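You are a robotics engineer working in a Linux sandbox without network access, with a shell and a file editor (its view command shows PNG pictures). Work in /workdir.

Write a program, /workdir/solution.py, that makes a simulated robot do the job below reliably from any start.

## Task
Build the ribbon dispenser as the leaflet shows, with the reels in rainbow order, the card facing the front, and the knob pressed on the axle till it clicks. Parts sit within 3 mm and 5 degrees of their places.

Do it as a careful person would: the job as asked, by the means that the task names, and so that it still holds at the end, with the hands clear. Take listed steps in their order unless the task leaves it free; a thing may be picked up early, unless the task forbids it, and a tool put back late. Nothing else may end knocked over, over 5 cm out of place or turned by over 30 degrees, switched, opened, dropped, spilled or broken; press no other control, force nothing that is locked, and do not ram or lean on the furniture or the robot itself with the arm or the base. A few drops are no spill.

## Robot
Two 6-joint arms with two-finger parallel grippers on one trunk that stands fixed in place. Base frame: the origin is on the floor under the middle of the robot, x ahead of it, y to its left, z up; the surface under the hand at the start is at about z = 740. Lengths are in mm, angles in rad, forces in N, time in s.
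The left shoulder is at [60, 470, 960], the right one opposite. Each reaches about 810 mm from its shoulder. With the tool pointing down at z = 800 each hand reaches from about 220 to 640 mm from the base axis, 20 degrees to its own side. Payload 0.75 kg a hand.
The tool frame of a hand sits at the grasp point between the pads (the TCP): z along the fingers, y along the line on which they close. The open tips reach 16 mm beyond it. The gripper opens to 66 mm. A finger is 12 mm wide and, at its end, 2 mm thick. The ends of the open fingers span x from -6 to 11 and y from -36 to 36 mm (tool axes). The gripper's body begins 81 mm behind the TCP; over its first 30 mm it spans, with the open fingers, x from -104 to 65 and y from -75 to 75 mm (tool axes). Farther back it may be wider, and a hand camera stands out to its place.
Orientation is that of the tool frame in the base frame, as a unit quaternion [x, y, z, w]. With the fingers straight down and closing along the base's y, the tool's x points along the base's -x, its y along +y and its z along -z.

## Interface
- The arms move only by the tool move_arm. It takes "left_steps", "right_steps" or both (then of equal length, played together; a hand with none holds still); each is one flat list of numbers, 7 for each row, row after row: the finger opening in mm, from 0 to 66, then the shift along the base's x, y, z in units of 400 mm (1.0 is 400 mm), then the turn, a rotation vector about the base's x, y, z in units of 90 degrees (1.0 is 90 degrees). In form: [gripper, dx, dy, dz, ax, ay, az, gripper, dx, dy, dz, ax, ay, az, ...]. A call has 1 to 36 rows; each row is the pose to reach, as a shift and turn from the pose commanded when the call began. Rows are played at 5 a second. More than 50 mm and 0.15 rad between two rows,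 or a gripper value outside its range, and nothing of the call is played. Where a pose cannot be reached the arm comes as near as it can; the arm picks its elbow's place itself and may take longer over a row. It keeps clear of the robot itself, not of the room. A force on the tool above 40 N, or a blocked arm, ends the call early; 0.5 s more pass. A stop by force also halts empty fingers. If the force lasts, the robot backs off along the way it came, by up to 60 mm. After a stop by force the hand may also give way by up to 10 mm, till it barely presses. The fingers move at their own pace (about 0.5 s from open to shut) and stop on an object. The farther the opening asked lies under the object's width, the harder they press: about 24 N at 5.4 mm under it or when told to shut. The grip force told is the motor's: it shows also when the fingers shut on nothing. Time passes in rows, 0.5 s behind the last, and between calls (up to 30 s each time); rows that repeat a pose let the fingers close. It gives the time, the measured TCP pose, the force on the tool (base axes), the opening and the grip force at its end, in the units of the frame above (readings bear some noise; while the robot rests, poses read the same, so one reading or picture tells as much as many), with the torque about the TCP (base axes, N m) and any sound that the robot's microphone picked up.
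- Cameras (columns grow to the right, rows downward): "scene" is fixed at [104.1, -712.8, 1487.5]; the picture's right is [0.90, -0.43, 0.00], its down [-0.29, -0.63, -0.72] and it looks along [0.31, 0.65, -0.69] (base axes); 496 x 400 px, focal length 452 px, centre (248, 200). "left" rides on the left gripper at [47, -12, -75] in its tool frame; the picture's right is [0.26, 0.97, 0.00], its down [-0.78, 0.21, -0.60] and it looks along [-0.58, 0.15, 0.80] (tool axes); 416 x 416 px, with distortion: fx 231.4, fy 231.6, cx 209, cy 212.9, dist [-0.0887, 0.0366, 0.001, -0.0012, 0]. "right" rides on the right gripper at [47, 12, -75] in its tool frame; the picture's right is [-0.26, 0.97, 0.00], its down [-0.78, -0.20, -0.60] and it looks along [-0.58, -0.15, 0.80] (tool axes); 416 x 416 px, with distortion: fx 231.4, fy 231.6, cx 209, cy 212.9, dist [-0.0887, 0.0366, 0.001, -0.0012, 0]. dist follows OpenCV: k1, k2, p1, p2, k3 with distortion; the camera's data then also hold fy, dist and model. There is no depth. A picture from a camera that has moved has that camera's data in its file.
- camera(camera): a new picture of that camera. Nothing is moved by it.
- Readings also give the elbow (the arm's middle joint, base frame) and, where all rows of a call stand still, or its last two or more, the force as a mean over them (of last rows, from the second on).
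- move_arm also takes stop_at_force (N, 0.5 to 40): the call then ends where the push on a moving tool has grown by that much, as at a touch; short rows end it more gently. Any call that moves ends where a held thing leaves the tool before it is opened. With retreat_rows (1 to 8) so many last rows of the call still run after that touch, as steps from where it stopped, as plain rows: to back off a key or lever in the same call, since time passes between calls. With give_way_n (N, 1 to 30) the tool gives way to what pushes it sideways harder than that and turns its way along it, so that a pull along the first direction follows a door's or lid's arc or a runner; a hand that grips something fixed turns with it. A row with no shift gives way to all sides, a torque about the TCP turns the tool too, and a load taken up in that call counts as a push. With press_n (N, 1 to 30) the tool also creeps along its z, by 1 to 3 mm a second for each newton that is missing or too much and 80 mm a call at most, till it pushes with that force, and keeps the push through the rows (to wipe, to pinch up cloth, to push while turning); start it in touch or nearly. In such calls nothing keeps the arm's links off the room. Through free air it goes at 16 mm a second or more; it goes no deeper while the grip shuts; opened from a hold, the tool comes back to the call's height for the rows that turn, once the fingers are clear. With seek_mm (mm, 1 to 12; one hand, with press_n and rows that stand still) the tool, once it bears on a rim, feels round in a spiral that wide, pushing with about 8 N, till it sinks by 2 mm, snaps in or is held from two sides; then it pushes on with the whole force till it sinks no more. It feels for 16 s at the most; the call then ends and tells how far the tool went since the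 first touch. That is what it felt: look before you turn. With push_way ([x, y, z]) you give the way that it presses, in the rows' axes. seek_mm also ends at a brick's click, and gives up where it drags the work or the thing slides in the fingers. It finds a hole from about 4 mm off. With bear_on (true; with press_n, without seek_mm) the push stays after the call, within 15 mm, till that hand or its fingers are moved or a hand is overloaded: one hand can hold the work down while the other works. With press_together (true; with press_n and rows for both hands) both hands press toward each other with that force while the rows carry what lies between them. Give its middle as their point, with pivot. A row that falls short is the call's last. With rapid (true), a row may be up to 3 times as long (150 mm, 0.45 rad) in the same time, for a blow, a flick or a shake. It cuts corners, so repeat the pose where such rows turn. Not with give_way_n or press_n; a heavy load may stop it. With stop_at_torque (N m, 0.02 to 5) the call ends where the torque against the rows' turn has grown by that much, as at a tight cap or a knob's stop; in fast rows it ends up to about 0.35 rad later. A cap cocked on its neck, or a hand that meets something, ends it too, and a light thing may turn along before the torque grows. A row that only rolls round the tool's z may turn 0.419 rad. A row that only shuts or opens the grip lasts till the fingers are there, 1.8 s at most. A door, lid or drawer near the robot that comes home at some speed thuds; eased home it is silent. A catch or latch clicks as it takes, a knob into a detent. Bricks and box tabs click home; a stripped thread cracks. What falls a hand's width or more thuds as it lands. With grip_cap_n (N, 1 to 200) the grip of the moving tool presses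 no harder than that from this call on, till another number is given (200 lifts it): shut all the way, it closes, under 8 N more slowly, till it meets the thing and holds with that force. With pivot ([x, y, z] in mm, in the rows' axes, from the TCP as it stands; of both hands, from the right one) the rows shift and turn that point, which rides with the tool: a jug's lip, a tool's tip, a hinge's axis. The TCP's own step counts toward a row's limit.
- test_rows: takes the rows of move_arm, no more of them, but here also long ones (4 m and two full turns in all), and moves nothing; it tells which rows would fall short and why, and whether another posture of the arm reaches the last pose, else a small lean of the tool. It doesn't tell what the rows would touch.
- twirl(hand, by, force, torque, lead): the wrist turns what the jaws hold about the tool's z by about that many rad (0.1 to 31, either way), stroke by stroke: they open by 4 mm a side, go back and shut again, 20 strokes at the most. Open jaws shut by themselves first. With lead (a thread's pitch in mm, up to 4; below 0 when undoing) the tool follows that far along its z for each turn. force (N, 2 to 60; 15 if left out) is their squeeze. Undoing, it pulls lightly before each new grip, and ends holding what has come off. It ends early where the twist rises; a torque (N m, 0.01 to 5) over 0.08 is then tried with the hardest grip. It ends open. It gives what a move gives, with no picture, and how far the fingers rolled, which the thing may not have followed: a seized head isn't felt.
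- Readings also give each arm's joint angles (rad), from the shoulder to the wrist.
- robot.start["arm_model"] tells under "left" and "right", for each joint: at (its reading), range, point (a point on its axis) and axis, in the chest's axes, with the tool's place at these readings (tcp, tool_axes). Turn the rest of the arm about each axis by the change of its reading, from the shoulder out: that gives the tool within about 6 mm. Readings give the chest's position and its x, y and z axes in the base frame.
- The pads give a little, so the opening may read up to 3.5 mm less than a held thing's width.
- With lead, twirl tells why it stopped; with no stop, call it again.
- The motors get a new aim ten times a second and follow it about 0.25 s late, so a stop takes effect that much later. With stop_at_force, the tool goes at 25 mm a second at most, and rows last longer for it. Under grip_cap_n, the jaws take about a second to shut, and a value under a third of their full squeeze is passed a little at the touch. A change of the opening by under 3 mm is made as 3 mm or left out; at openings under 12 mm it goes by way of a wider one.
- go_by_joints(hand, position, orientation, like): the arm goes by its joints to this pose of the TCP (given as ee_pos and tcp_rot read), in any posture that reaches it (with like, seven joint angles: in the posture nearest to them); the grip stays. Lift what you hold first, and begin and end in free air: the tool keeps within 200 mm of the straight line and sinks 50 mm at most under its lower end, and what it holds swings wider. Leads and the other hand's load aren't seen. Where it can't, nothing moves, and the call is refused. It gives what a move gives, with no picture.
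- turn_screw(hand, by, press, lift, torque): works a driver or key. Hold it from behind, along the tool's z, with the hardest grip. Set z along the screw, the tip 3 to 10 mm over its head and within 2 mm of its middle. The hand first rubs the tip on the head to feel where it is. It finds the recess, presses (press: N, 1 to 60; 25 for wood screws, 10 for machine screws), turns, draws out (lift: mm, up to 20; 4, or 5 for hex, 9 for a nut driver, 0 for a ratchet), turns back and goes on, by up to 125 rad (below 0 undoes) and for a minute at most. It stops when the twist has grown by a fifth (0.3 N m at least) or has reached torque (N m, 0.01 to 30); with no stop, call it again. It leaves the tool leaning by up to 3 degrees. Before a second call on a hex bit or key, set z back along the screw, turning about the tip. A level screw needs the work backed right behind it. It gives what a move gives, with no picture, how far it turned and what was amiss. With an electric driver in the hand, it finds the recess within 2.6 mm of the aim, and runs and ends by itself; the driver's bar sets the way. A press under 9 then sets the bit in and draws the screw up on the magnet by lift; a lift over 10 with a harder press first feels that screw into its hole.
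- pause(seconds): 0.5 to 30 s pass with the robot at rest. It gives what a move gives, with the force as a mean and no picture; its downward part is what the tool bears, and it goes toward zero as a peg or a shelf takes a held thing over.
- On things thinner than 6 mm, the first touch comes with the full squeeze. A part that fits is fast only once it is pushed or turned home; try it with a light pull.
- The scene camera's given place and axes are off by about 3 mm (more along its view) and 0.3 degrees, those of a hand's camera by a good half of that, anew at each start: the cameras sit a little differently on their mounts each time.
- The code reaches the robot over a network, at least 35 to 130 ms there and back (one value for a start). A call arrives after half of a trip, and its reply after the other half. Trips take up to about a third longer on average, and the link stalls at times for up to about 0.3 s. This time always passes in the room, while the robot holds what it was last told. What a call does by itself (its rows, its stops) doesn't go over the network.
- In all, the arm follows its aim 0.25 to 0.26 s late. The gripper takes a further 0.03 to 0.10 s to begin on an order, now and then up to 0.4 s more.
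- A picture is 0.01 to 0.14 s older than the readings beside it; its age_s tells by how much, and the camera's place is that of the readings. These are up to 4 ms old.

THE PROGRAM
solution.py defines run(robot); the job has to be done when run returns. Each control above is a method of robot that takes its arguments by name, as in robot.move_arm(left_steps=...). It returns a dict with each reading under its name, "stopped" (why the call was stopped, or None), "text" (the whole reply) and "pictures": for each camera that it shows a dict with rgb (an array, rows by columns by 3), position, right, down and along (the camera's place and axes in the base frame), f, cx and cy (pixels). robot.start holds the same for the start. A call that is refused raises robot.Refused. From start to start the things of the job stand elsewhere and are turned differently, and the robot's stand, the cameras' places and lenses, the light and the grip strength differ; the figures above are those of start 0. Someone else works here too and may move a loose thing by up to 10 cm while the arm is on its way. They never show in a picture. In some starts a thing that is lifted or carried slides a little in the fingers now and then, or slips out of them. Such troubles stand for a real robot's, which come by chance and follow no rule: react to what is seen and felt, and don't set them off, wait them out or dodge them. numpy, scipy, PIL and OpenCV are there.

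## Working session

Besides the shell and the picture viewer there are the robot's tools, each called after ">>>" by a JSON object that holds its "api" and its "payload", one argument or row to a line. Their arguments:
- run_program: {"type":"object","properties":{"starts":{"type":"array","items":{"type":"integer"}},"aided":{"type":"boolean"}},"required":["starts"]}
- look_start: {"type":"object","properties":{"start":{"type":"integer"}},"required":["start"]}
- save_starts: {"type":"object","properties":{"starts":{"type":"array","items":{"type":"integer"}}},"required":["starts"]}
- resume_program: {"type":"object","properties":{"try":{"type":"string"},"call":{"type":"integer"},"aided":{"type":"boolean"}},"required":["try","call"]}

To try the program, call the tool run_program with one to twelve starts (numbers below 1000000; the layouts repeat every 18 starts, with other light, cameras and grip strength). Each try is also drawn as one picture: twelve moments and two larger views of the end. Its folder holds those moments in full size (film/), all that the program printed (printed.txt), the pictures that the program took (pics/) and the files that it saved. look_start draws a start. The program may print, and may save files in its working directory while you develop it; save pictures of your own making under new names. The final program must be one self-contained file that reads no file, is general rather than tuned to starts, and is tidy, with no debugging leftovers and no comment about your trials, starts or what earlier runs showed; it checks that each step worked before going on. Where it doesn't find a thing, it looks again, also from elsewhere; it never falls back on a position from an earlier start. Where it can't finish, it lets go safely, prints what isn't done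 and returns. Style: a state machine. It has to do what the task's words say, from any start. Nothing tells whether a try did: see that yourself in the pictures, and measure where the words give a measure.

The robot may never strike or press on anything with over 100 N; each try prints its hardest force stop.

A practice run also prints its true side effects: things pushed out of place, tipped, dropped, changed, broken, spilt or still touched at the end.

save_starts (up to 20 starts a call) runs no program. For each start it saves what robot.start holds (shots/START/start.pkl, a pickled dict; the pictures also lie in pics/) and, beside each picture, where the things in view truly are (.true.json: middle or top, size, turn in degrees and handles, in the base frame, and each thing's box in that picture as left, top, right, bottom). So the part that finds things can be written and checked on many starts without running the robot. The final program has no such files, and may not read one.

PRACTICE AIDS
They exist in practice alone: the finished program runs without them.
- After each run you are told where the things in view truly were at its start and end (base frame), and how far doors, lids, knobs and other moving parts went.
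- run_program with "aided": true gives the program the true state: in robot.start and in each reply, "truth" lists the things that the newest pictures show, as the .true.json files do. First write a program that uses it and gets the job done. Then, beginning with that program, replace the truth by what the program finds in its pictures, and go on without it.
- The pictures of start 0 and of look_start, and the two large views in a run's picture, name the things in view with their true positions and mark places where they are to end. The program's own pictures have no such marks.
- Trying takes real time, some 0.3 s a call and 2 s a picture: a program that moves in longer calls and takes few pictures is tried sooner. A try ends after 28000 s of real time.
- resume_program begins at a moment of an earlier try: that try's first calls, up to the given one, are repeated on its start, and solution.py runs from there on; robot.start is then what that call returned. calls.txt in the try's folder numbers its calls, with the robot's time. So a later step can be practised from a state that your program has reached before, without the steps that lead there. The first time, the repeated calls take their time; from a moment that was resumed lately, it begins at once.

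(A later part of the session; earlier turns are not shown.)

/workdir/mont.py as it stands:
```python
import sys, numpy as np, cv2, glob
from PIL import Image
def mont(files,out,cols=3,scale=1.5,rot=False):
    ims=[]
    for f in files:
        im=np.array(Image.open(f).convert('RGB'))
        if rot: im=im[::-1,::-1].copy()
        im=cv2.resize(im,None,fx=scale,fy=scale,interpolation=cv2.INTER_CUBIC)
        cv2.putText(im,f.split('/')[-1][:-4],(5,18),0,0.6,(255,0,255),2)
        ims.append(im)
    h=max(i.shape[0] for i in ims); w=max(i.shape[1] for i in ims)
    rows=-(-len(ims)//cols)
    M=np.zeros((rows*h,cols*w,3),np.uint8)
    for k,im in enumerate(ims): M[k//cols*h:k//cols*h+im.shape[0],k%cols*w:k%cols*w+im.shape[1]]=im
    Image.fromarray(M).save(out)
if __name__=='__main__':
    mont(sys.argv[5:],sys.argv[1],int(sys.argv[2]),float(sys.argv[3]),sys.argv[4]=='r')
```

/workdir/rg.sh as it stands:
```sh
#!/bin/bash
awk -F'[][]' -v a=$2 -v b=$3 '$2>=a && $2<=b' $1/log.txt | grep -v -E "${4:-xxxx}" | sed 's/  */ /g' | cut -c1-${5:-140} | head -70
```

```bash
cd /workdir; sed -n 290,600p src/h_job.py
```

```text
        now = part.kind.like(self.scene.pose(part), target)
        feet = part.shape.corners[part.shape.corners[:, 2] == part.shape.low[2]]
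        return (apply(now, feet) - apply(target, feet)) @ self.stand[:3, :3]

    def foot(self, part):
        return apply(self.scene.pose(part), part.shape.middle) + Z * (part.shape.low - part.shape.middle)

    # ------------------------------------------------------------ putting a part in from above

    def lean(self, part):
        """The side to which a divider leans as it goes in, so that its tab enters corner first; 0 for other parts."""
        if part.kind is not DIVIDER_KIND:
            return 0
        hands = {side: self.carried_to(part, self.stand @ part.seat @ leaning(side)) for side in (-1, 1)}
        return max(hands, key=lambda side: min(margin(part.arm.side, raised(hands[side], 70)), 20) - 10 * hands[side][2, 2])

    def centre(self, part, target):
        """Swings a part to hang right over the target.  True if it does."""
        for _ in range(5):
            miss = self.miss(part, target) * (1, 1, 0)
            log('GATE', part.name, self.miss(part, target).mean(0))
            if (np.abs(miss[:, :2]) < part.kind.play).all():
                return True
            foot, skew = self.foot(part), offset(part.arm.hand, self.carried_to(part, target))[2]
            part.arm.glide(swayed(about(foot, Z * skew) @ part.arm.hand, foot, self.stand[:3, :3] @ -miss.mean(0)))
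        return False

    def sink(self, part, target, height):
        """Lowers a part to a height over the target.  Where it bears on a rim, the wrist rocks it.  True if it is down."""
        arm, goal = part.arm, self.carried_to(part, target)
        for reach in (0, 5, 9):
            if reach:
                sways = np.outer([0.5, 1, 0.5, 0, -0.5, -1, -0.5, 0, 0], reach * goal[:3, 1])
                log('SWEEP', reach, self.miss(part, target).mean(0))
                arm.rock(raised(goal, arm.hand[2, 3] - goal[2, 3] - 3), self.foot(part), sways)
                log('SWEPT', self.miss(part, target).mean(0))
            arm.lower(goal, height)
            if arm.hand[2, 3] - goal[2, 3] < max(height, 0) + 3:
                return True
        return False

    def slide_in(self, part, target, side):
        """Dips a leaning divider's low corner into the slot, slides it to the slot's end, and lowers the other corner."""
        arm, goal = part.arm, self.carried_to(part, target)
        corner = apply(target, TAB_CORNER * (1, side, 1))
        over = swayed(goal, corner, 6.5 * side * self.stand[:3, 1])
        drop = corner[2] - apply(over @ inv(goal), corner)[2]
        if not self.sink(part, target, 3 + drop / 2):
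            return False
        log('SWAY', self.miss(part, target).mean(0))
        arm.glide(raised(over, arm.hand[2, 3] - goal[2, 3]))
        arm.lower(raised(over, drop), -3, 3)
        log('SWAYED', self.miss(part, target).mean(0))
        return arm.hand[2, 3] - over[2, 3] - drop < 3.5

    def put(self):
        part = self.todo[0]
        arm, kind, side = part.arm, part.kind, self.lean(part)
        inward = -np.sign(part.seat[0, 3]) * kind.drops

        def target(height=0):
            return self.stand @ shift(inward * (0.3 + max(height - 25, 0) * 0.12)) @ part.seat @ leaning(side)

        def goal(height=0):
            return self.carried_to(part, target(height))

        self.use(arm).travel(raised(goal(kind.lift), kind.lift))
        for _ in range(4):
            self.post_witness(part, target())
            self.watch(part)
            arm.glide(raised(goal(kind.lift - 12), kind.lift - 12))
            for height, step in ((kind.gate + 26, 9), (kind.gate + 10, 5.5)):
                arm.lower(goal(height), height, step, self.stand[:3, 0] * inward * 0.12)
                self.watch(part)
            arm.lower(goal(), kind.gate)
            if self.centre(part, target()):
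                if kind.drops or (self.slide_in(part, target(), side) if side else self.sink(part, target(), -1.5)):
                    log('DOWN', part.name, self.miss(part, target()).mean(0))
                    return self.let_go
            arm.rise(10, kind.lift - (arm.hand[2, 3] - goal()[2, 3]))
        raise Trouble(f'the {part.name} did not go in')

    # ------------------------------------------------------------ the axle and its knob

    def tip(self):
        """Where the axle's tip is, from the mouth of the hole in the right end plate."""
        axle = self.scene.axle
        return apply(inv(self.stand @ axle.seat) @ self.scene.pose(axle), -X * AXLE_LENGTH)

    def captive(self, part):
        """Whether a part can't be lifted: the axle once it is in the stand, the knob once it is on the axle."""
        if part is self.scene.knob:
            miss = self.miss(part, self.stand @ part.seat).mean(0)
            return miss[0] > -10 and norm(miss[1:]) < 20
        return part is self.scene.axle and self.tip()[0] < 0 and norm(self.tip()[1:]) < 20

    def tied(self, arm):
        return self.todo[0].holder is arm and self.captive(self.todo[0])

    def thread(self):
        """Feeds the axle through the stand.  Where its tip catches, it is drawn back and aimed anew."""
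        axle, arm = self.scene.axle, self.right

        def goal(depth, aside=(0, 0)):
            slope = np.cross(-X, np.r_[0, aside]) / max(depth, 60)
            return self.carried_to(axle, self.stand @ axle.seat @ turn(slope) @ shift(AXLE_LENGTH - depth))

        if not self.captive(axle):
            self.use(arm).travel(raised(goal(-31), 60))
        self.post_witness(axle, self.stand @ axle.seat @ shift(70))
        self.watch(axle, 2, 1)
        if not self.captive(axle):
            arm.lower(goal(-31), 0, 12)
            arm.glide(goal(-20))
            self.watch(axle)
        for aside in ASIDES:
            while -self.tip()[0] < AXLE_LENGTH - 4:
                if self.tip()[0] > 0:
                    for gap in (9, 7, 5.5, 4.5, 4, 3.5, 3, 2.5):
                        arm.glide(goal(-gap))
                        log('TIP', self.tip())
                        if gap < 5 and norm(self.tip()[1:]) < 1.3:
                            break
                    if norm(self.tip()[1:]) > 4:
                        raise Trouble('the axle does not come to its hole')
                    depths = (1, 4, 7)
                else:
                    depths = np.minimum(np.array([6, 12, 18]) - self.tip()[0], AXLE_LENGTH + 2)
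                for depth in depths:
                    arm.glide(goal(depth, aside))
                self.watch(axle, 4, 1.5)
                log('TIP', depths[-1], self.tip(), 'stand', show(self.stand))
                if norm(self.tip()[1:]) > 15:
                    raise Trouble('the axle is astray')
                if -self.tip()[0] < depths[-1] - 6:
                    break
            else:
                return self.let_go
            arm.glide(goal(-self.tip()[0] - 12))
            self.watch(axle, 4, 1.5)
        raise Trouble('the axle does not go through')

    def mount_knob(self):
        """Holds the axle by its head, and sets the knob on its tip."""
        knob, axle, left = self.scene.knob, self.scene.axle, self.left

        def target(gap):
            return self.stand @ knob.seat @ shift(-gap)

        def goal(gap):
            return self.carried_to(knob, target(gap))

        if not self.captive(knob):
            self.use(left).travel(raised(goal(34), 38))
            self.post_witness(knob, raised(target(34), 20))
            self.watch(knob, 2, 1)
            self.park(self.right)
        self.reach_for(axle, max(BACKINGS, key=lambda hold: min(AXLE_KIND.ease(-1, self.stand @ axle.seat, hold), 20)))
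        if not self.captive(knob):
            self.watch(knob, 2, 1)
            left.lower(goal(26), 0, 6, self.stand[:3, 0] * -0.2)
            self.watch(knob)
            for gap in (22, 19, 18, 17, 16.5, 16, 15.5, 15):
                left.glide(goal(gap))
                log('TIP', self.miss(knob, target(0)).mean(0))
                if gap < 20 and norm(self.miss(knob, target(gap)).mean(0)[1:]) < 1.2:
                    break
            for gap in (12, 8, 4):
                left.glide(goal(gap))
                log('TIP', self.miss(knob, target(0)).mean(0), 'right', apply(inv(self.stand), self.right.hand[:3, 3]))
        return self.press

    def press(self):
        """Presses the hands together, harder and harder till the knob clicks, and keeps them on the axle's line."""
        arms, along, clicks = self.rig.arms, self.stand[:3, 0], self.rig.clicks
        readings, commands = ({arm: getattr(arm, name) for arm in arms} for name in ('reading', 'command'))
        for force in np.r_[8:24:3, 24:35]:
            paths = {}
            for arm in arms:
                astray = offset(arm.reading, readings[arm])
                advance = np.clip((force + arm.force @ along * arm.side) * 0.4, 0, 4) * (norm(arm.force) < 35)
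                astray[3:] += along * (advance * arm.side / 0.7 - astray[3:] @ along)
                paths[arm] = [moved(arm.command, astray * 0.7)] * 3
            whole = self.rig.play(paths)
            log('TIP', force, self.miss(self.scene.knob, self.stand @ self.scene.knob.seat).mean(0), 'right', apply(inv(self.stand), self.right.hand[:3, 3]), self.left.force @ self.stand[:3, :3], self.right.force @ self.stand[:3, :3], [showd(offset(readings[arm], arm.reading))[-18:] for arm in arms], [offset(commands[arm], arm.command)[3:] @ self.stand[:3, :3] for arm in arms])
            if not whole or self.rig.clicks > clicks:
                break
        if whole:
            eased = {arm: shift(*offset(readings[arm], arm.reading)[3:] - 2 * arm.side * along) @ commands[arm] for arm in arms}
            self.rig.play({arm: [between(arm.command, eased[arm], share) for share in (0.3, 0.6, 0.8, 1, 1)] for arm in arms})
        log('TIP eased', self.miss(self.scene.knob, self.stand @ self.scene.knob.seat).mean(0), 'right', apply(inv(self.stand), self.right.hand[:3, 3]), self.left.force @ self.stand[:3, :3], self.right.force @ self.stand[:3, :3])
        for arm in arms:
            arm.learn(1)
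        if self.rig.clicks == clicks:
            raise Trouble('the knob did not click')
        self.scene.axle.at = self.scene.axle.seat
        self.survey.put('stand', shift(*self.stand[:3, :3] @ self.miss(self.scene.knob, self.stand @ self.scene.knob.seat).mean(0)) @ self.stand, 4, 2)
        self.draw_out(self.right, AXLE_KIND.slack)
        return self.let_go

    # ------------------------------------------------------------ after a part is in

    def draw_out(self, arm, slack):
        """Opens the fingers a little, and lifts them clear of the stand."""
        arm.grip(min(arm.width + slack, WIDE))
        arm.rise(10, max(22, OVER_STAND - arm.hand[2, 3]))
        arm.opening = WIDE
        arm.rise(50)

    def let_go(self):
        part = self.todo[0]
        part.holder, part.at = 'stand', part.kind.like(part.seat, inv(self.stand) @ self.scene.pose(part))
        self.draw_out(part.arm, part.kind.slack)
        return self.confirm

    def confirm(self):
        """Looks whether the part has come to rest in its seat or otherwise.  If otherwise, it is put in again."""
        part = self.todo[0]
        rests, scores = [part.at] + [part.seat @ T for T in part.kind.mishaps], []
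        self.survey.loosen('stand', 3, 1)
        for view in [None] + self.side_views(part.arm, part, self.stand @ part.seat):
            arm = part.arm.other if view is None else self.use(part.arm)
            if view is not None:
                arm.travel(view)
            picture = arm.look()
            if self.scene.locate(arm, picture, 'stand'):
                scores += self.scene.compare(arm, picture, part, rests)
            mean = np.mean(scores, 0) if scores else np.zeros(len(rests))
            log('SEATED', part.name, arm.name, (np.array(scores[-1:]) * 100).astype(int))
            if mean[0] > max(0.6, mean[1:].max() + 0.08):
                break
        if mean[0] < max(0.45, mean.max() - 0.05):
            part.at = rests[mean.argmax()]
            raise Trouble(f'the {part.name} does not sit right')
        self.todo.pop(0)
        self.troubles = 0
        return self.choose

    def finish(self):
        for arm in self.rig.arms:
            self.park(arm)
        print('The dispenser is built.')

    # ------------------------------------------------------------ trouble

    def withdraw(self, arm):
        """Brings a hand to its resting place, with the part that it holds."""
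        part = self.todo[0]
        if part.holder is arm and arm.width < part.kind.width / 4:
            part.holder, part.at, arm.load = 'stand', inv(self.stand) @ self.scene.pose(part), NO_LOAD
        if self.tied(arm):
            return
        if part.holder is not arm:
            if arm.hand[2, 3] < OVER_STAND + 20:
                self.draw_out(arm, 6)
            arm.opening = WIDE
        elif arm.hand[2, 3] < OVER_STAND + 50:
            if part is self.scene.knob and norm(self.miss(part, self.stand @ part.seat).mean(0)) < 25:
                arm.glide(self.carried_to(part, self.stand @ part.seat @ shift(-30)))
            arm.rise(10, OVER_STAND + 60 - arm.hand[2, 3])
        self.park(arm)

    def recover(self):
        """Draws the hands back, and looks for the stand and the mats anew."""
        for arm in self.rig.arms:
            self.withdraw(arm)
        if self.todo[0].seat is None:
            return self.look_around
        for name in PLACES:
            self.find(name)
        return self.choose

    def set_down(self, part):
        """Lets go of a part where it is if the stand bears it, and else where it came from."""
        arm, mat = part.arm, part.arm.name + ' mat'
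        if not self.captive(part):
            def goal():
                home = self.survey.place(mat) @ part.home
                return part.kind.like(home, home @ part.taken @ part.at) @ inv(part.at)

            self.use(arm).travel(raised(goal(), 60))
            self.see(arm, mat)
            arm.lower(goal(), 0, 5)
        self.draw_out(arm, part.kind.slack)
        part.holder, part.at = mat, part.home

    def give_up(self):
        """Puts down what is in hand, clears the hands and tells what is left."""
        part = self.todo[0]
        for arm in self.rig.arms:
            try:
                self.withdraw(arm)
                if part.holder is arm:
                    self.set_down(part)
                    self.park(arm)
            except (Trouble, self.rig.robot.Refused) as trouble:
                print(f'The {arm.name} hand is not clear: {trouble}.')
        print('Not done:', ', '.join(part.name for part in self.todo) + '.')


def run(robot):
    job = Job(robot)
    job.run(job.look_around)
```

```bash
cd /workdir; for s in 23 24 27 29; do echo == $s; grep -n -E "TROUBLE" runs/035_start$s/log.txt | cut -c1-140; done; ls runs/035_start23 | head -20; cat build.py | head -60
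```

```text
== 23
1462:[1240] TROUBLE the card is not where it was
1495:[1277] TROUBLE the card was missed
1528:[1314] TROUBLE the card was missed
1561:[1351] TROUBLE the card was missed
1594:[1388] TROUBLE the card was missed
1627:[1425] TROUBLE the card was missed
== 24
113:[117] TROUBLE the left arm was stopped
135:[143] TROUBLE the orange reel is not where it was
153:[165] TROUBLE the orange reel is not where it was
171:[187] TROUBLE the orange reel is not where it was
189:[209] TROUBLE the orange reel is not where it was
207:[231] TROUBLE the orange reel is not where it was
== 27
551:[486] TROUBLE the divider 1 is not where it was
568:[508] TROUBLE the divider 1 is not where it was
585:[530] TROUBLE the divider 1 is not where it was
1380:[1201] TROUBLE the knob did not click
1428:[1249] TROUBLE the knob did not click
1476:[1295] TROUBLE the knob did not click
1524:[1343] TROUBLE the knob did not click
1567:[1384] TROUBLE the knob did not click
1613:[1428] TROUBLE the knob did not click
== 29
1482:[1261] TROUBLE the card does not sit right
calls.txt
ck
film
film.png
log.txt
ov
pics
printed.txt
rec.pkl
solution.py
import sys,glob
"python3 build.py [final | dev [extra.py] [KEY=VALUE ...]]"
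src='\n\n'.join(open(f).read() for f in sorted(glob.glob('/workdir/src/*.py')))
if sys.argv[1]!='final':
    src+=open('/workdir/dev.py').read()
    for a in sys.argv[2:]:
        src+='\n'+(open(a).read() if a.endswith('.py') else a)+'\n'
compile(src,'solution.py','exec')
open('/workdir/solution.py','w').write(src); print(len(src.split('\n')),'lines')
```

```bash
cd /workdir; ./rg.sh runs/035_start23 1225 1280 xxxx 170; ls runs/035_start23/ov | tail -60 | head -20; cat dev.py
```

```text
[1225] glide right by [ 0.4 0.1 -4.9] err [0.2 0.4 1. ] r[ 0. -0.1 0. ] lead [1.9 2.2 5.1] F [0.4 1.1 2.8] w 10.8
[1226] glide right by [-0.2 -0.4 -4.1] err [0.2 0.4 1.5] r[0.5 0.1 0.1] lead [1.7 2.2 4.2] F [1.4 2.5 4.3] w 10.8
[1227] glide right by [-0.2 -0.4 -4.6] err [ 0.5 -0.5 0. ] r[ 0.2 0.1 -0.2] lead [1.3 2.9 5. ] F [ 0.6 -0.7 3.3] w 10.8
[1228] glide right by [-0.5 0.5 -3.1] err [ 0.1 -1.1 -0.7] r[-0. 0.2 -0.2] lead [1.5 3.8 5.7] F [-3.9 -5.8 4.4] w 10.8
[1229] glide right by [-0.1 1.1 -2.4] err [-0. -0.2 2. ] r[ 0. 0.1 -0.3] lead [1.6 3.4 3.3] F [-4.1 -4.5 6.5] w 10.8
[1229] DOWN guide bar [ 0.2 -0.1 0.5]
[1229] ===== let_go guide bar t=1422 real 725
[1230] grip right 15.8 -> 15.8 0.0 hand moved [-0.4 1.8 -0.1] r[ 0.5 -0.3 0.7]
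[1231] glide right by [ 0. 0. 10.] err [-0.7 -0.8 -9.6] r[-0.4 0.3 -0. ] lead [ 5.2 7.4 32.9] F [ 2.8 3. -6.1] w 16.2
[1232] glide right by [ 0.7 0.8 60.6] err [-2.4 -1.3 -7.4] r[-0.5 0.6 0.1] lead [ 5.4 6.2 36.7] F [ 0. 1. -6.1] w 15.8
[1233] glide right by [ 0. 0. 50.] err [-0.6 0.6 0.8] r[ 0.3 -0. 0.3] lead [ 3.9 3.5 35.8] F [-0.5 0. -5.4] w 66.1
[1233] ===== confirm guide bar t=1428 real 730
[1235] fit STAND score 0.87 n 458 moved [-0.6 -0.1 -0.1] r[-0. 0. 0.7] sd [0.3 0.4 0.4] r[0.1 0.1 0.2] 0.07s
[1235] SEATED guide bar left [[97 75 45 49]]
[1235] ===== choose card t=1430 real 731
[1235] ===== take card t=1430 real 731
[1236] travel right [ 260. -400. 990.] margin 86 err [ 0.2 1.6 -2.9] r[-0.3 0.9 0.4]
[1238] travel left [403.5 450.9 831.8] margin 115 err [0.2 0.2 1.9] r[ 0.4 0. -0.1]
[1240] fit LEFT_MAT score 0.11 n 482 moved [0.4 1.6 0. ] r[-0. -0. 0.3] sd [0.7 0.6 0.5] r[0.1 0.1 0.5] 0.18s
[1240] TROUBLE the card is not where it was
[1240] ===== recover card t=1441 real 735
[1241] grip left 66.0 -> 65.9 0.0 hand moved [-0.3 0.1 -0.3] r[-0.1 0.1 0.2]
[1242] glide left by [ 0. 0. 10.] err [-1.7 -0.5 -0.3] r[-0.3 -0.3 -0.2] lead [ 5.3 0.4 11.6] F [ 0.9 -0.6 -4.9] w 65.9
[1243] glide left by [ 1.7 0.5 12.3] err [-3.6 -0.4 -1.6] r[-0.4 0.1 0.2] lead [ 7.8 0.5 13.2] F [-2.6 -0.1 -6.2] w 65.9
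[1244] glide left by [ 0. 0. 50.] err [-1.5 -0.1 -0.6] r[ 0. -0. -0.1] lead [ 6.2 0.4 13.5] F [-1.7 -0.4 -5.9] w 65.9
[1245] travel left [260. 400. 990.] margin 86 err [ 2.3 -0.1 -3.3] r[ 0.2 0.7 -0.3]
[1247] travel right [ 260. -400. 990.] margin 86 err [-0.8 -0.1 -3.8] r[-0.4 1. 0.2]
[1249] travel left [378.5 90.7 978.5] margin 109 err [-3.2 4.9 -9.6] r[0.9 0.9 0.4]
[1251] fit STAND score 0.81 n 374 moved [ 0.5 0.3 -0. ] r[ 0. -0. -0.2] sd [0.2 0.2 0.4] r[0.1 0.1 0.2] 0.09s
[1252] travel left [260. 400. 990.] margin 86 err [ 1.1 -2.7 -3.4] r[ 0.4 0.5 -0.5]
[1254] travel left [399.2 399. 950.3] margin 96 err [-5.3 0.1 -6.6] r[-0. 1.1 0.3]
[1256] fit LEFT_MAT score 0.96 n 532 moved [35.8 18.1 0.1] r[ 0. -0. 11.1] sd [0.3 0.3 0.3] r[0.1 0.1 0.2] 0.22s
[1257] travel left [260. 400. 990.] margin 86 err [ 4.2 -0.6 -3.7] r[0.3 0.8 0.1]
[1259] travel right [ 376.2 -295.6 951.8] margin 109 err [-4.3 -1.9 -5.2] r[-0.6 0.9 -0.3]
[1261] fit RIGHT_MAT score 0.97 n 428 moved [ 0.1 -0.7 -0. ] r[ 0. -0. -0.2] sd [0.3 0.3 0.4] r[0.1 0.1 0.1] 0.03s
[1262] travel right [ 260. -400. 990.] margin 86 err [ 1.4 1.5 -3.6] r[-0.4 0.8 0.4]
[1263] ===== choose card t=1474 real 745
[1263] ===== take card t=1474 real 745
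[1264] travel left [408.9 388.1 831.8] margin 117 err [-6.9 0.7 -4.5] r[ 0.2 1.3 -0.4]
[1266] fit LEFT_MAT score 0.91 n 452 moved [ 0.2 -0.2 0.2] r[ 0. -0. 0.2] sd [0.2 0.2 0.3] r[0.1 0.1 0.1] 0.02s
[1266] fit CARD score 0.95 n 81 moved [0.8 0.2 0.3] r[ 0.3 0.1 -0.1] sd [0.9 0.6 1.3] r[1.2 1.3 0.3] 0.01s
[1267] glide left by [ 6.4 -2. -23.3] err [5.3 0.5 2.2] r[-0.1 -0.6 0.5] lead [ 1.7 -1.1 2.3] F [-0.5 0.9 3.9] w 65.9
[1269] fit LEFT_MAT score 0.89 n 551 moved [ 0. -0. 0.] r[0. 0. 0.] sd [0.2 0.1 0.3] r[0.1 0.1 0.1] 0.03s
[1269] fit CARD score 0.96 n 114 moved [-0.2 -0.1 0.1] r[ 0. -0.4 0.2] sd [0.9 0.4 1.3] r[0.9 1.3 0.2] 0.01s
[1270] glide left by [ -5.4 -0.3 -18.2] err [3.1 0.5 2.3] r[-0. -0.5 0.1] lead [-0.9 -1.6 0. ] F [3.6 0.4 4.1] w 21.8
[1271] glide left by [-3.1 -0.5 -4.7] err [ 0.6 -0. 0.5] r[-0. -0.4 -0. ] lead [-0.9 -1.4 -0.1] F [2.2 0.5 4. ] w 21.8
[1272] glide left by [-0.6 0. -5.2] err [ 0.2 -0.2 -0.6] r[ 0. -0.1 0.1] lead [-0.8 -1.2 0.7] F [1.9 1.2 3.9] w 21.8
[1273] glide left by [-0.2 0.2 -4.2] err [-0.8 -0.2 0.3] r[ 0. 0. -0.2] lead [ 0.1 -1.1 0.2] F [2.6 0.3 4. ] w 21.8
[1274] glide left by [ 0.8 0.2 -5. ] err [-0.4 -0.3 -0.4] r[ 0.1 -0. -0. ] lead [ 0. -0.9 0.7] F [3.7 0.4 3.3] w 21.8
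[1275] glide left by [ 0.4 0.3 -4.3] err [-0.6 -0.4 -0.7] r[ 0.1 0.1 -0.1] lead [ 0.4 -0.6 1.2] F [2.1 0.8 3.4] w 21.8
[1276] glide left by [ 0.6 0.4 -4. ] err [-1.3 -0.5 -0.6] r[ 0.2 0.4 -0.3] lead [ 1.3 -0.3 1.4] F [-0.4 -0.3 3.2] w 21.8
[1277] grip left 0 -> 0.5 32.6 hand moved [ 0.8 -0.3 -0.2] r[-0.3 -0.2 -0.1]
[1277] TROUBLE the card was missed
[1277] ===== recover card t=1490 real 750
[1278] grip left 6.5 -> 7.2 0.0 hand moved [-0.5 0.2 -0.8] r[0.1 0.3 0.5]
[1279] glide left by [ 0. 0. 10.] err [-0.8 -0.9 -1. ] r[-0.3 0. -0.2] lead [ 6.5 -0.6 13.2] F [ 3.1 -1.3 -5. ] w 7.2
[1280] glide left by [ 0.8 0.9 62.4] err [-4.1 -0. -2.2] r[-0.2 0.3 0.1] lead [ 8. -0.7 15. ] F [-1.7 -0.2 -6.7] w 7.2
1154_429_KNOB.jpg
1154_430_KNOB.jpg
1176_431_STAND.jpg
1181_432_STAND.jpg
1186_433_RIGHT_MAT.jpg
1186_434_BAR.jpg
1189_435_RIGHT_MAT.jpg
1189_436_BAR.jpg
1202_437_BAR.jpg
1206_438_STAND.jpg
1206_439_BAR.jpg
1208_440_STAND.jpg
1208_441_STAND.jpg
1208_442_BAR.jpg
1208_443_BAR.jpg
1214_444_STAND.jpg
1214_445_STAND.jpg
1214_446_BAR.jpg
1214_447_BAR.jpg
1221_448_STAND.jpg


# ================================================================ DEV ONLY
import os, sys, time, pickle, types, traceback
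np.set_printoptions(suppress=True, linewidth=220, precision=1)
_mod = types.ModuleType('sol'); sys.modules['sol'] = _mod
for _k, _v in list(globals().items()):
    if isinstance(_v, type) and _v.__module__ == __name__ or _k in ('Edges', 'Fit'):
        _v.__module__ = 'sol'; setattr(_mod, _k, _v)
_SHAPES = {k: v for k, v in globals().items() if isinstance(v, (Shape, Kind))}
class DEV:
    calls = 0; log = None; rec = []; n = 0; t = 0; truth = {}; overlay = True
def log(*a):
    if DEV.log is None: DEV.log = open('log.txt', 'w')
    print('[%d]' % DEV.calls, *a, file=DEV.log, flush=True)
def show(T):
    return '%s r%s' % (np.round(T[:3, 3], 1), np.round(rotation_vector(T) / DEG, 1))
def showd(d):
    return '%s r%s' % (np.round(d[3:], 1), np.round(d[:3] / DEG, 1))
class Spy:
    def __init__(s, robot):
        s.r = robot; s.start = robot.start; s.Refused = robot.Refused
    def __getattr__(s, name):
        def call(**k):
            DEV.calls += 1
            r = getattr(s.r, name)(**k)
            q = dict(r); q['pictures'] = {c: {a: b for a, b in p.items() if a != 'rgb'} for c, p in r.get('pictures', {}).items()}
            DEV.rec.append((DEV.calls, name, k, q)); DEV.t = r.get('t', DEV.t)
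            for th in r.get('truth') or []: DEV.truth.setdefault(th['name'], {})[0] = th
            extra = [l for l in r['text'].split('\n') if not l.startswith(('t:', 'left_', 'right_', 'chest', 'left joints', 'right joints', 'stops so far'))]
            if name != 'camera' and (extra or r['stopped']): log('REPLY', name, (r['stopped'] or '')[:100], '|', ' / '.join(l for l in extra if not l.startswith('stopped'))[:400])
            return r
        return call
class _P(pickle.Pickler):
    def persistent_id(s, o):
        if isinstance(o, Spy): return 'robot'
        if isinstance(o, (Shape, Kind)): return [k for k, v in _SHAPES.items() if v is o][0]
class _U(pickle.Unpickler):
    def persistent_load(s, k): return DEV.robot if k == 'robot' else _SHAPES[k]
def checkpoint(job, tag):
    os.makedirs('ck', exist_ok=True)
    with open('ck/%d.pkl' % DEV.calls, 'wb') as f: _P(f).dump(job)
    log('=====', tag, 't=%.0f' % DEV.t, 'real %.0f' % (time.time() - DEV.t0))
def overlay(picture, members, others, T, tag):
    if not DEV.overlay: return
    os.makedirs('ov', exist_ok=True); S = 2
    im = cv2.resize((255 * (picture.image / 255) ** 0.7).astype(np.uint8), None, fx=S, fy=S, interpolation=cv2.INTER_CUBIC)
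    e = picture.visible(members, T, others)
    if len(e.points):
        off, st, w, J = picture.measure(e, T, 2)
        for p, ok in zip(picture.project(apply(T, e.points)), (np.abs(off) < 1) & (st > 1)):
            cv2.circle(im, tuple(int(v) for v in np.rint(((p + .5) * S - .5) * 8)), 8, (0, 255, 0) if ok else (255, 0, 0), -1, 16, 3)
    DEV.n += 1
    cv2.imwrite('ov/%04d_%d_%s.jpg' % (DEV.calls, DEV.n, tag.replace(' ', '')), im[::-1, ::-1, ::-1], [1, 88])
_match = match
def match(picture, members, others, prior, cov, least):
    t = time.time(); fit = _match(picture, members, others, prior, cov, least)
    tag = [k for k, v in _SHAPES.items() if v is members[0][0]][0]
    log('  fit', tag, 'score %.2f n %d' % (fit.score, fit.count), 'moved', showd(difference(prior, fit.pose)), 'sd', showd(np.sqrt(np.diag(fit.cov))), '%.2fs' % (time.time() - t))
    overlay(picture, members, others, fit.pose, tag)
    return fit
_search = Scene.search
def _s(self, arm, picture, name):
    t = time.time(); ok = _search(self, arm, picture, name); T = self.survey.place(name)
    log('  search', arm.name, name, ok, np.r_[T[:3, 3], yaw_of(T) / DEG], '%.2fs' % (time.time() - t))
    parts, members = self.group(name)
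    overlay(picture, members, self.obstacles(arm, parts, name), inv(arm.camera) @ T, 'search' + name)
    return ok
Scene.search = _s
_play = Rig.play
def _pl(self, paths, **o):
    r = _play(self, paths, **o); DEV.rec[-1][3]['_cmd'] = {a.name: a.command for a in self.arms}
    return r
Rig.play = _pl
_glide = Arm.glide
def _g(self, goal, *a, **k):
    h = self.hand; r = _glide(self, goal, *a, **k); rep = self.rig.reply
    log('  glide', self.name, 'by', offset(h, goal)[3:], 'err', showd(offset(goal, self.hand)), 'lead', offset(self.reading, self.command)[3:], 'F', np.array(rep[self.name + '_wrist_force']), 'w', self.width)
    return r
Arm.glide = _g
_travel = Arm.travel
def _t(self, goal, *a, **k):
    r = _travel(self, goal, *a, **k)
    log('  travel', self.name, goal[:3, 3], 'margin %d' % margin(self.side, goal), 'err', showd(offset(goal, self.hand)))
    return r
Arm.travel = _t
_grip = Arm.grip
def _gr(self, opening, *a, **k):
    h = self.hand; r = _grip(self, opening, *a, **k)
    log('  grip', self.name, opening, '->', self.width, self.rig.reply[self.name + '_finger_force'], 'hand moved', showd(offset(h, self.hand)))
    return r
Arm.grip = _gr
_enter = Job.enter
def _e(self, state):
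    self.dev_state = state.__name__; checkpoint(self, state.__name__ + ' ' + (self.todo[0].name if getattr(self, 'todo', None) else ''))
    if STOP and STOP(self, state.__name__): log('STOP'); return None
    return _enter(self, state)
Job.enter = _e
def run(robot):
    DEV.t0 = time.time(); DEV.robot = robot = Spy(robot)
    try:
        if RESUME:
            DEV.calls = int(os.path.basename(RESUME)[:-4])
            job = _U(open(RESUME, 'rb')).load(); state = getattr(job, FIRST or job.dev_state)
        else:
            job = Job(robot); state = job.look_around
        DEV.job = job
        job.run(state)
        if AFTER: AFTER(job)
    except Exception:
        print(traceback.format_exc()[-400:]); log(traceback.format_exc())
    finally:
        pickle.dump(DEV.rec, open('rec.pkl', 'wb'))
        print('calls', DEV.calls, 'sim %.0f s, real %.0f s' % (DEV.t, time.time() - DEV.t0))
RESUME = FIRST = STOP = AFTER = None
Job.troubles = 0
```

```bash
cd /workdir; for d in runs/03[35]_start*; do echo $d $(grep -E "grip left 0 " $d/log.txt | tail -n +10 | awk '{print $6}' | tr '\n' ' ') '|' $(grep -E "grip right 0 " $d/log.txt | awk '{print $6}' | tr '\n' ' '); done; ./rg.sh runs/035_start27 478 556 "travel" 150
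```

```text
runs/033_start19 | 59.8 59.8 2.0 2.0 2.0 2.0 2.0 2.0 2.0 59.7 20.7
runs/033_start20 0.7 0.7 | 59.8 2.0 2.0 2.0 2.0 2.0 2.0 2.0 59.8 20.7 20.7 11.0
runs/033_start21 0.8 | 59.8 59.7 59.8 1.9 1.9 1.9 1.9 1.9 1.9 1.9 59.7 20.6 59.8 20.6 10.9
runs/033_start22 | 59.7
runs/035_start23 59.6 23.6 0.5 0.5 0.5 0.5 0.5 | 1.8 1.8 1.8 1.8 1.8 1.8 1.8 20.5 20.5 10.8
runs/035_start24 |
runs/035_start25 0.8 | 59.7 1.9 1.9 1.9 1.9 1.9 1.9 1.9 59.8 20.7 20.7 10.9
runs/035_start26 0.6 | 59.8 1.9 1.9 1.9 1.9 1.9 1.9 1.9 59.8 20.8 20.8 10.9
runs/035_start27 | 1.8 1.8 59.8 1.8 1.8 2.2 1.8 1.8 20.9 20.9 20.9 20.9 20.9 20.9 20.9
runs/035_start28 0.7 | 59.8 59.8 2.0 2.0 2.0 2.0 2.0 2.0 2.0 20.7 20.7 11.0
runs/035_start29 0.7 0.7 | 59.5 1.8 1.8 1.8 1.8 1.8 1.8 1.8 20.5 20.5 10.8
runs/035_start30 59.9 20.7 0.7 | 1.9 1.9 1.9 1.9 1.9 1.9 1.9 20.7 20.7 11.1
[481] fit STAND score 0.90 n 459 moved [-0.1 0.1 -0.4] r[ 0. -0. 0.] sd [0.7 0.5 0.6] r[0.1 0.1 0.2] 0.09s
[481] SEATED pink reel left [[95 45]]
[481] ===== choose divider 1 t=644 real 303
[481] ===== take divider 1 t=644 real 303
[486] fit RIGHT_MAT score 0.67 n 769 moved [0.6 0.3 0.2] r[-0. 0. -0.] sd [0.2 0.2 0.4] r[0.1 0.1 0.2] 0.26s
[486] TROUBLE the divider 1 is not where it was
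[486] ===== recover divider 1 t=654 real 306
[493] fit STAND score 0.87 n 820 moved [ 0.2 -0.6 -0. ] r[0. 0. 0.] sd [0.3 0.2 0.4] r[0.1 0.1 0.2] 0.10s
[498] fit LEFT_MAT score 0.96 n 619 moved [0.8 1.1 0.1] r[ 0. -0. 0.1] sd [0.2 0.2 0.3] r[0.1 0.1 0.1] 0.06s
[503] fit RIGHT_MAT score 0.80 n 1019 moved [ 0.3 0.2 -0. ] r[-0. -0. 0.] sd [0.3 0.3 0.5] r[0.1 0.1 0.1] 0.38s
[505] ===== choose divider 1 t=684 real 317
[505] ===== take divider 1 t=684 real 317
[508] fit RIGHT_MAT score 0.67 n 773 moved [ 0.6 -0.2 0.3] r[-0. -0. -0.1] sd [0.2 0.2 0.4] r[0.1 0.1 0.2] 0.23s
[508] TROUBLE the divider 1 is not where it was
[508] ===== recover divider 1 t=688 real 318
[515] fit STAND score 0.88 n 821 moved [-0.1 0.2 -0.1] r[0. 0. 0.1] sd [0.3 0.2 0.4] r[0.1 0.1 0.2] 0.13s
[520] fit LEFT_MAT score 0.96 n 619 moved [-0. -0.3 -0.1] r[-0. 0. -0.] sd [0.2 0.2 0.3] r[0.1 0.1 0.1] 0.05s
[525] fit RIGHT_MAT score 0.79 n 1016 moved [-0.2 -0.4 -0. ] r[-0. -0. -0.1] sd [0.3 0.3 0.5] r[0.1 0.1 0.1] 0.47s
[527] ===== choose divider 1 t=718 real 329
[527] ===== take divider 1 t=718 real 329
[530] fit RIGHT_MAT score 0.67 n 773 moved [0.4 0.5 0.2] r[-0. 0. -0.] sd [0.2 0.2 0.4] r[0.1 0.1 0.2] 0.21s
[530] TROUBLE the divider 1 is not where it was
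[530] ===== recover divider 1 t=722 real 330
[537] fit STAND score 0.87 n 827 moved [ 0.4 0.2 -0.1] r[ 0. -0. -0.] sd [0.3 0.2 0.4] r[0.1 0.1 0.2] 0.11s
[542] fit LEFT_MAT score 0.96 n 619 moved [-0.1 0. -0.1] r[-0. 0. -0.1] sd [0.2 0.2 0.3] r[0.1 0.1 0.1] 0.05s
[547] fit RIGHT_MAT score 0.80 n 1026 moved [-0.3 0. -0. ] r[-0. 0. 0.] sd [0.3 0.3 0.5] r[0.1 0.1 0.1] 0.10s
[549] ===== choose divider 1 t=752 real 340
[549] ===== take divider 1 t=752 real 340
[552] fit RIGHT_MAT score 0.69 n 770 moved [0.6 0.4 0.3] r[-0. 0. -0.] sd [0.2 0.2 0.4] r[0.1 0.1 0.2] 0.22s
[552] fit DIVIDER score 0.87 n 92 moved [-0.1 0.1 0. ] r[-0.4 0.1 0.2] sd [0.2 0.4 1.2] r[0.8 0.3 0.4] 0.02s
[553] glide right by [ 3.5 2.3 -36.6] err [2.7 2.4 3.3] r[ 0. -0.6 0.2] lead [0.6 0.9 3. ] F [0.3 0.4 3.6] w 65.9
[555] fit RIGHT_MAT score 0.71 n 604 moved [0.1 0.2 0.2] r[ 0. 0. -0.1] sd [0.2 0.2 0.3] r[0.1 0.1 0.1] 0.20s
[555] fit DIVIDER score 0.80 n 102 moved [ 0.1 0. -0.1] r[ 0.1 -0. -0.2] sd [0.2 0.4 1.1] r[0.7 0.3 0.3] 0.02s
[556] glide right by [ -2.2 -2.7 -18.4] err [-0.6 2.1 0.8] r[ 0.4 -0.3 0.1] lead [ 1.4 -1. 2.2] F [1.4 0.7 3.3] w 23.0
```

```bash
cd /workdir; python3 mont.py tmp/m.png 2 1 2 runs/035_start27/ov/0486_* runs/035_start27/ov/0503_*
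```

```text
(no output)
```

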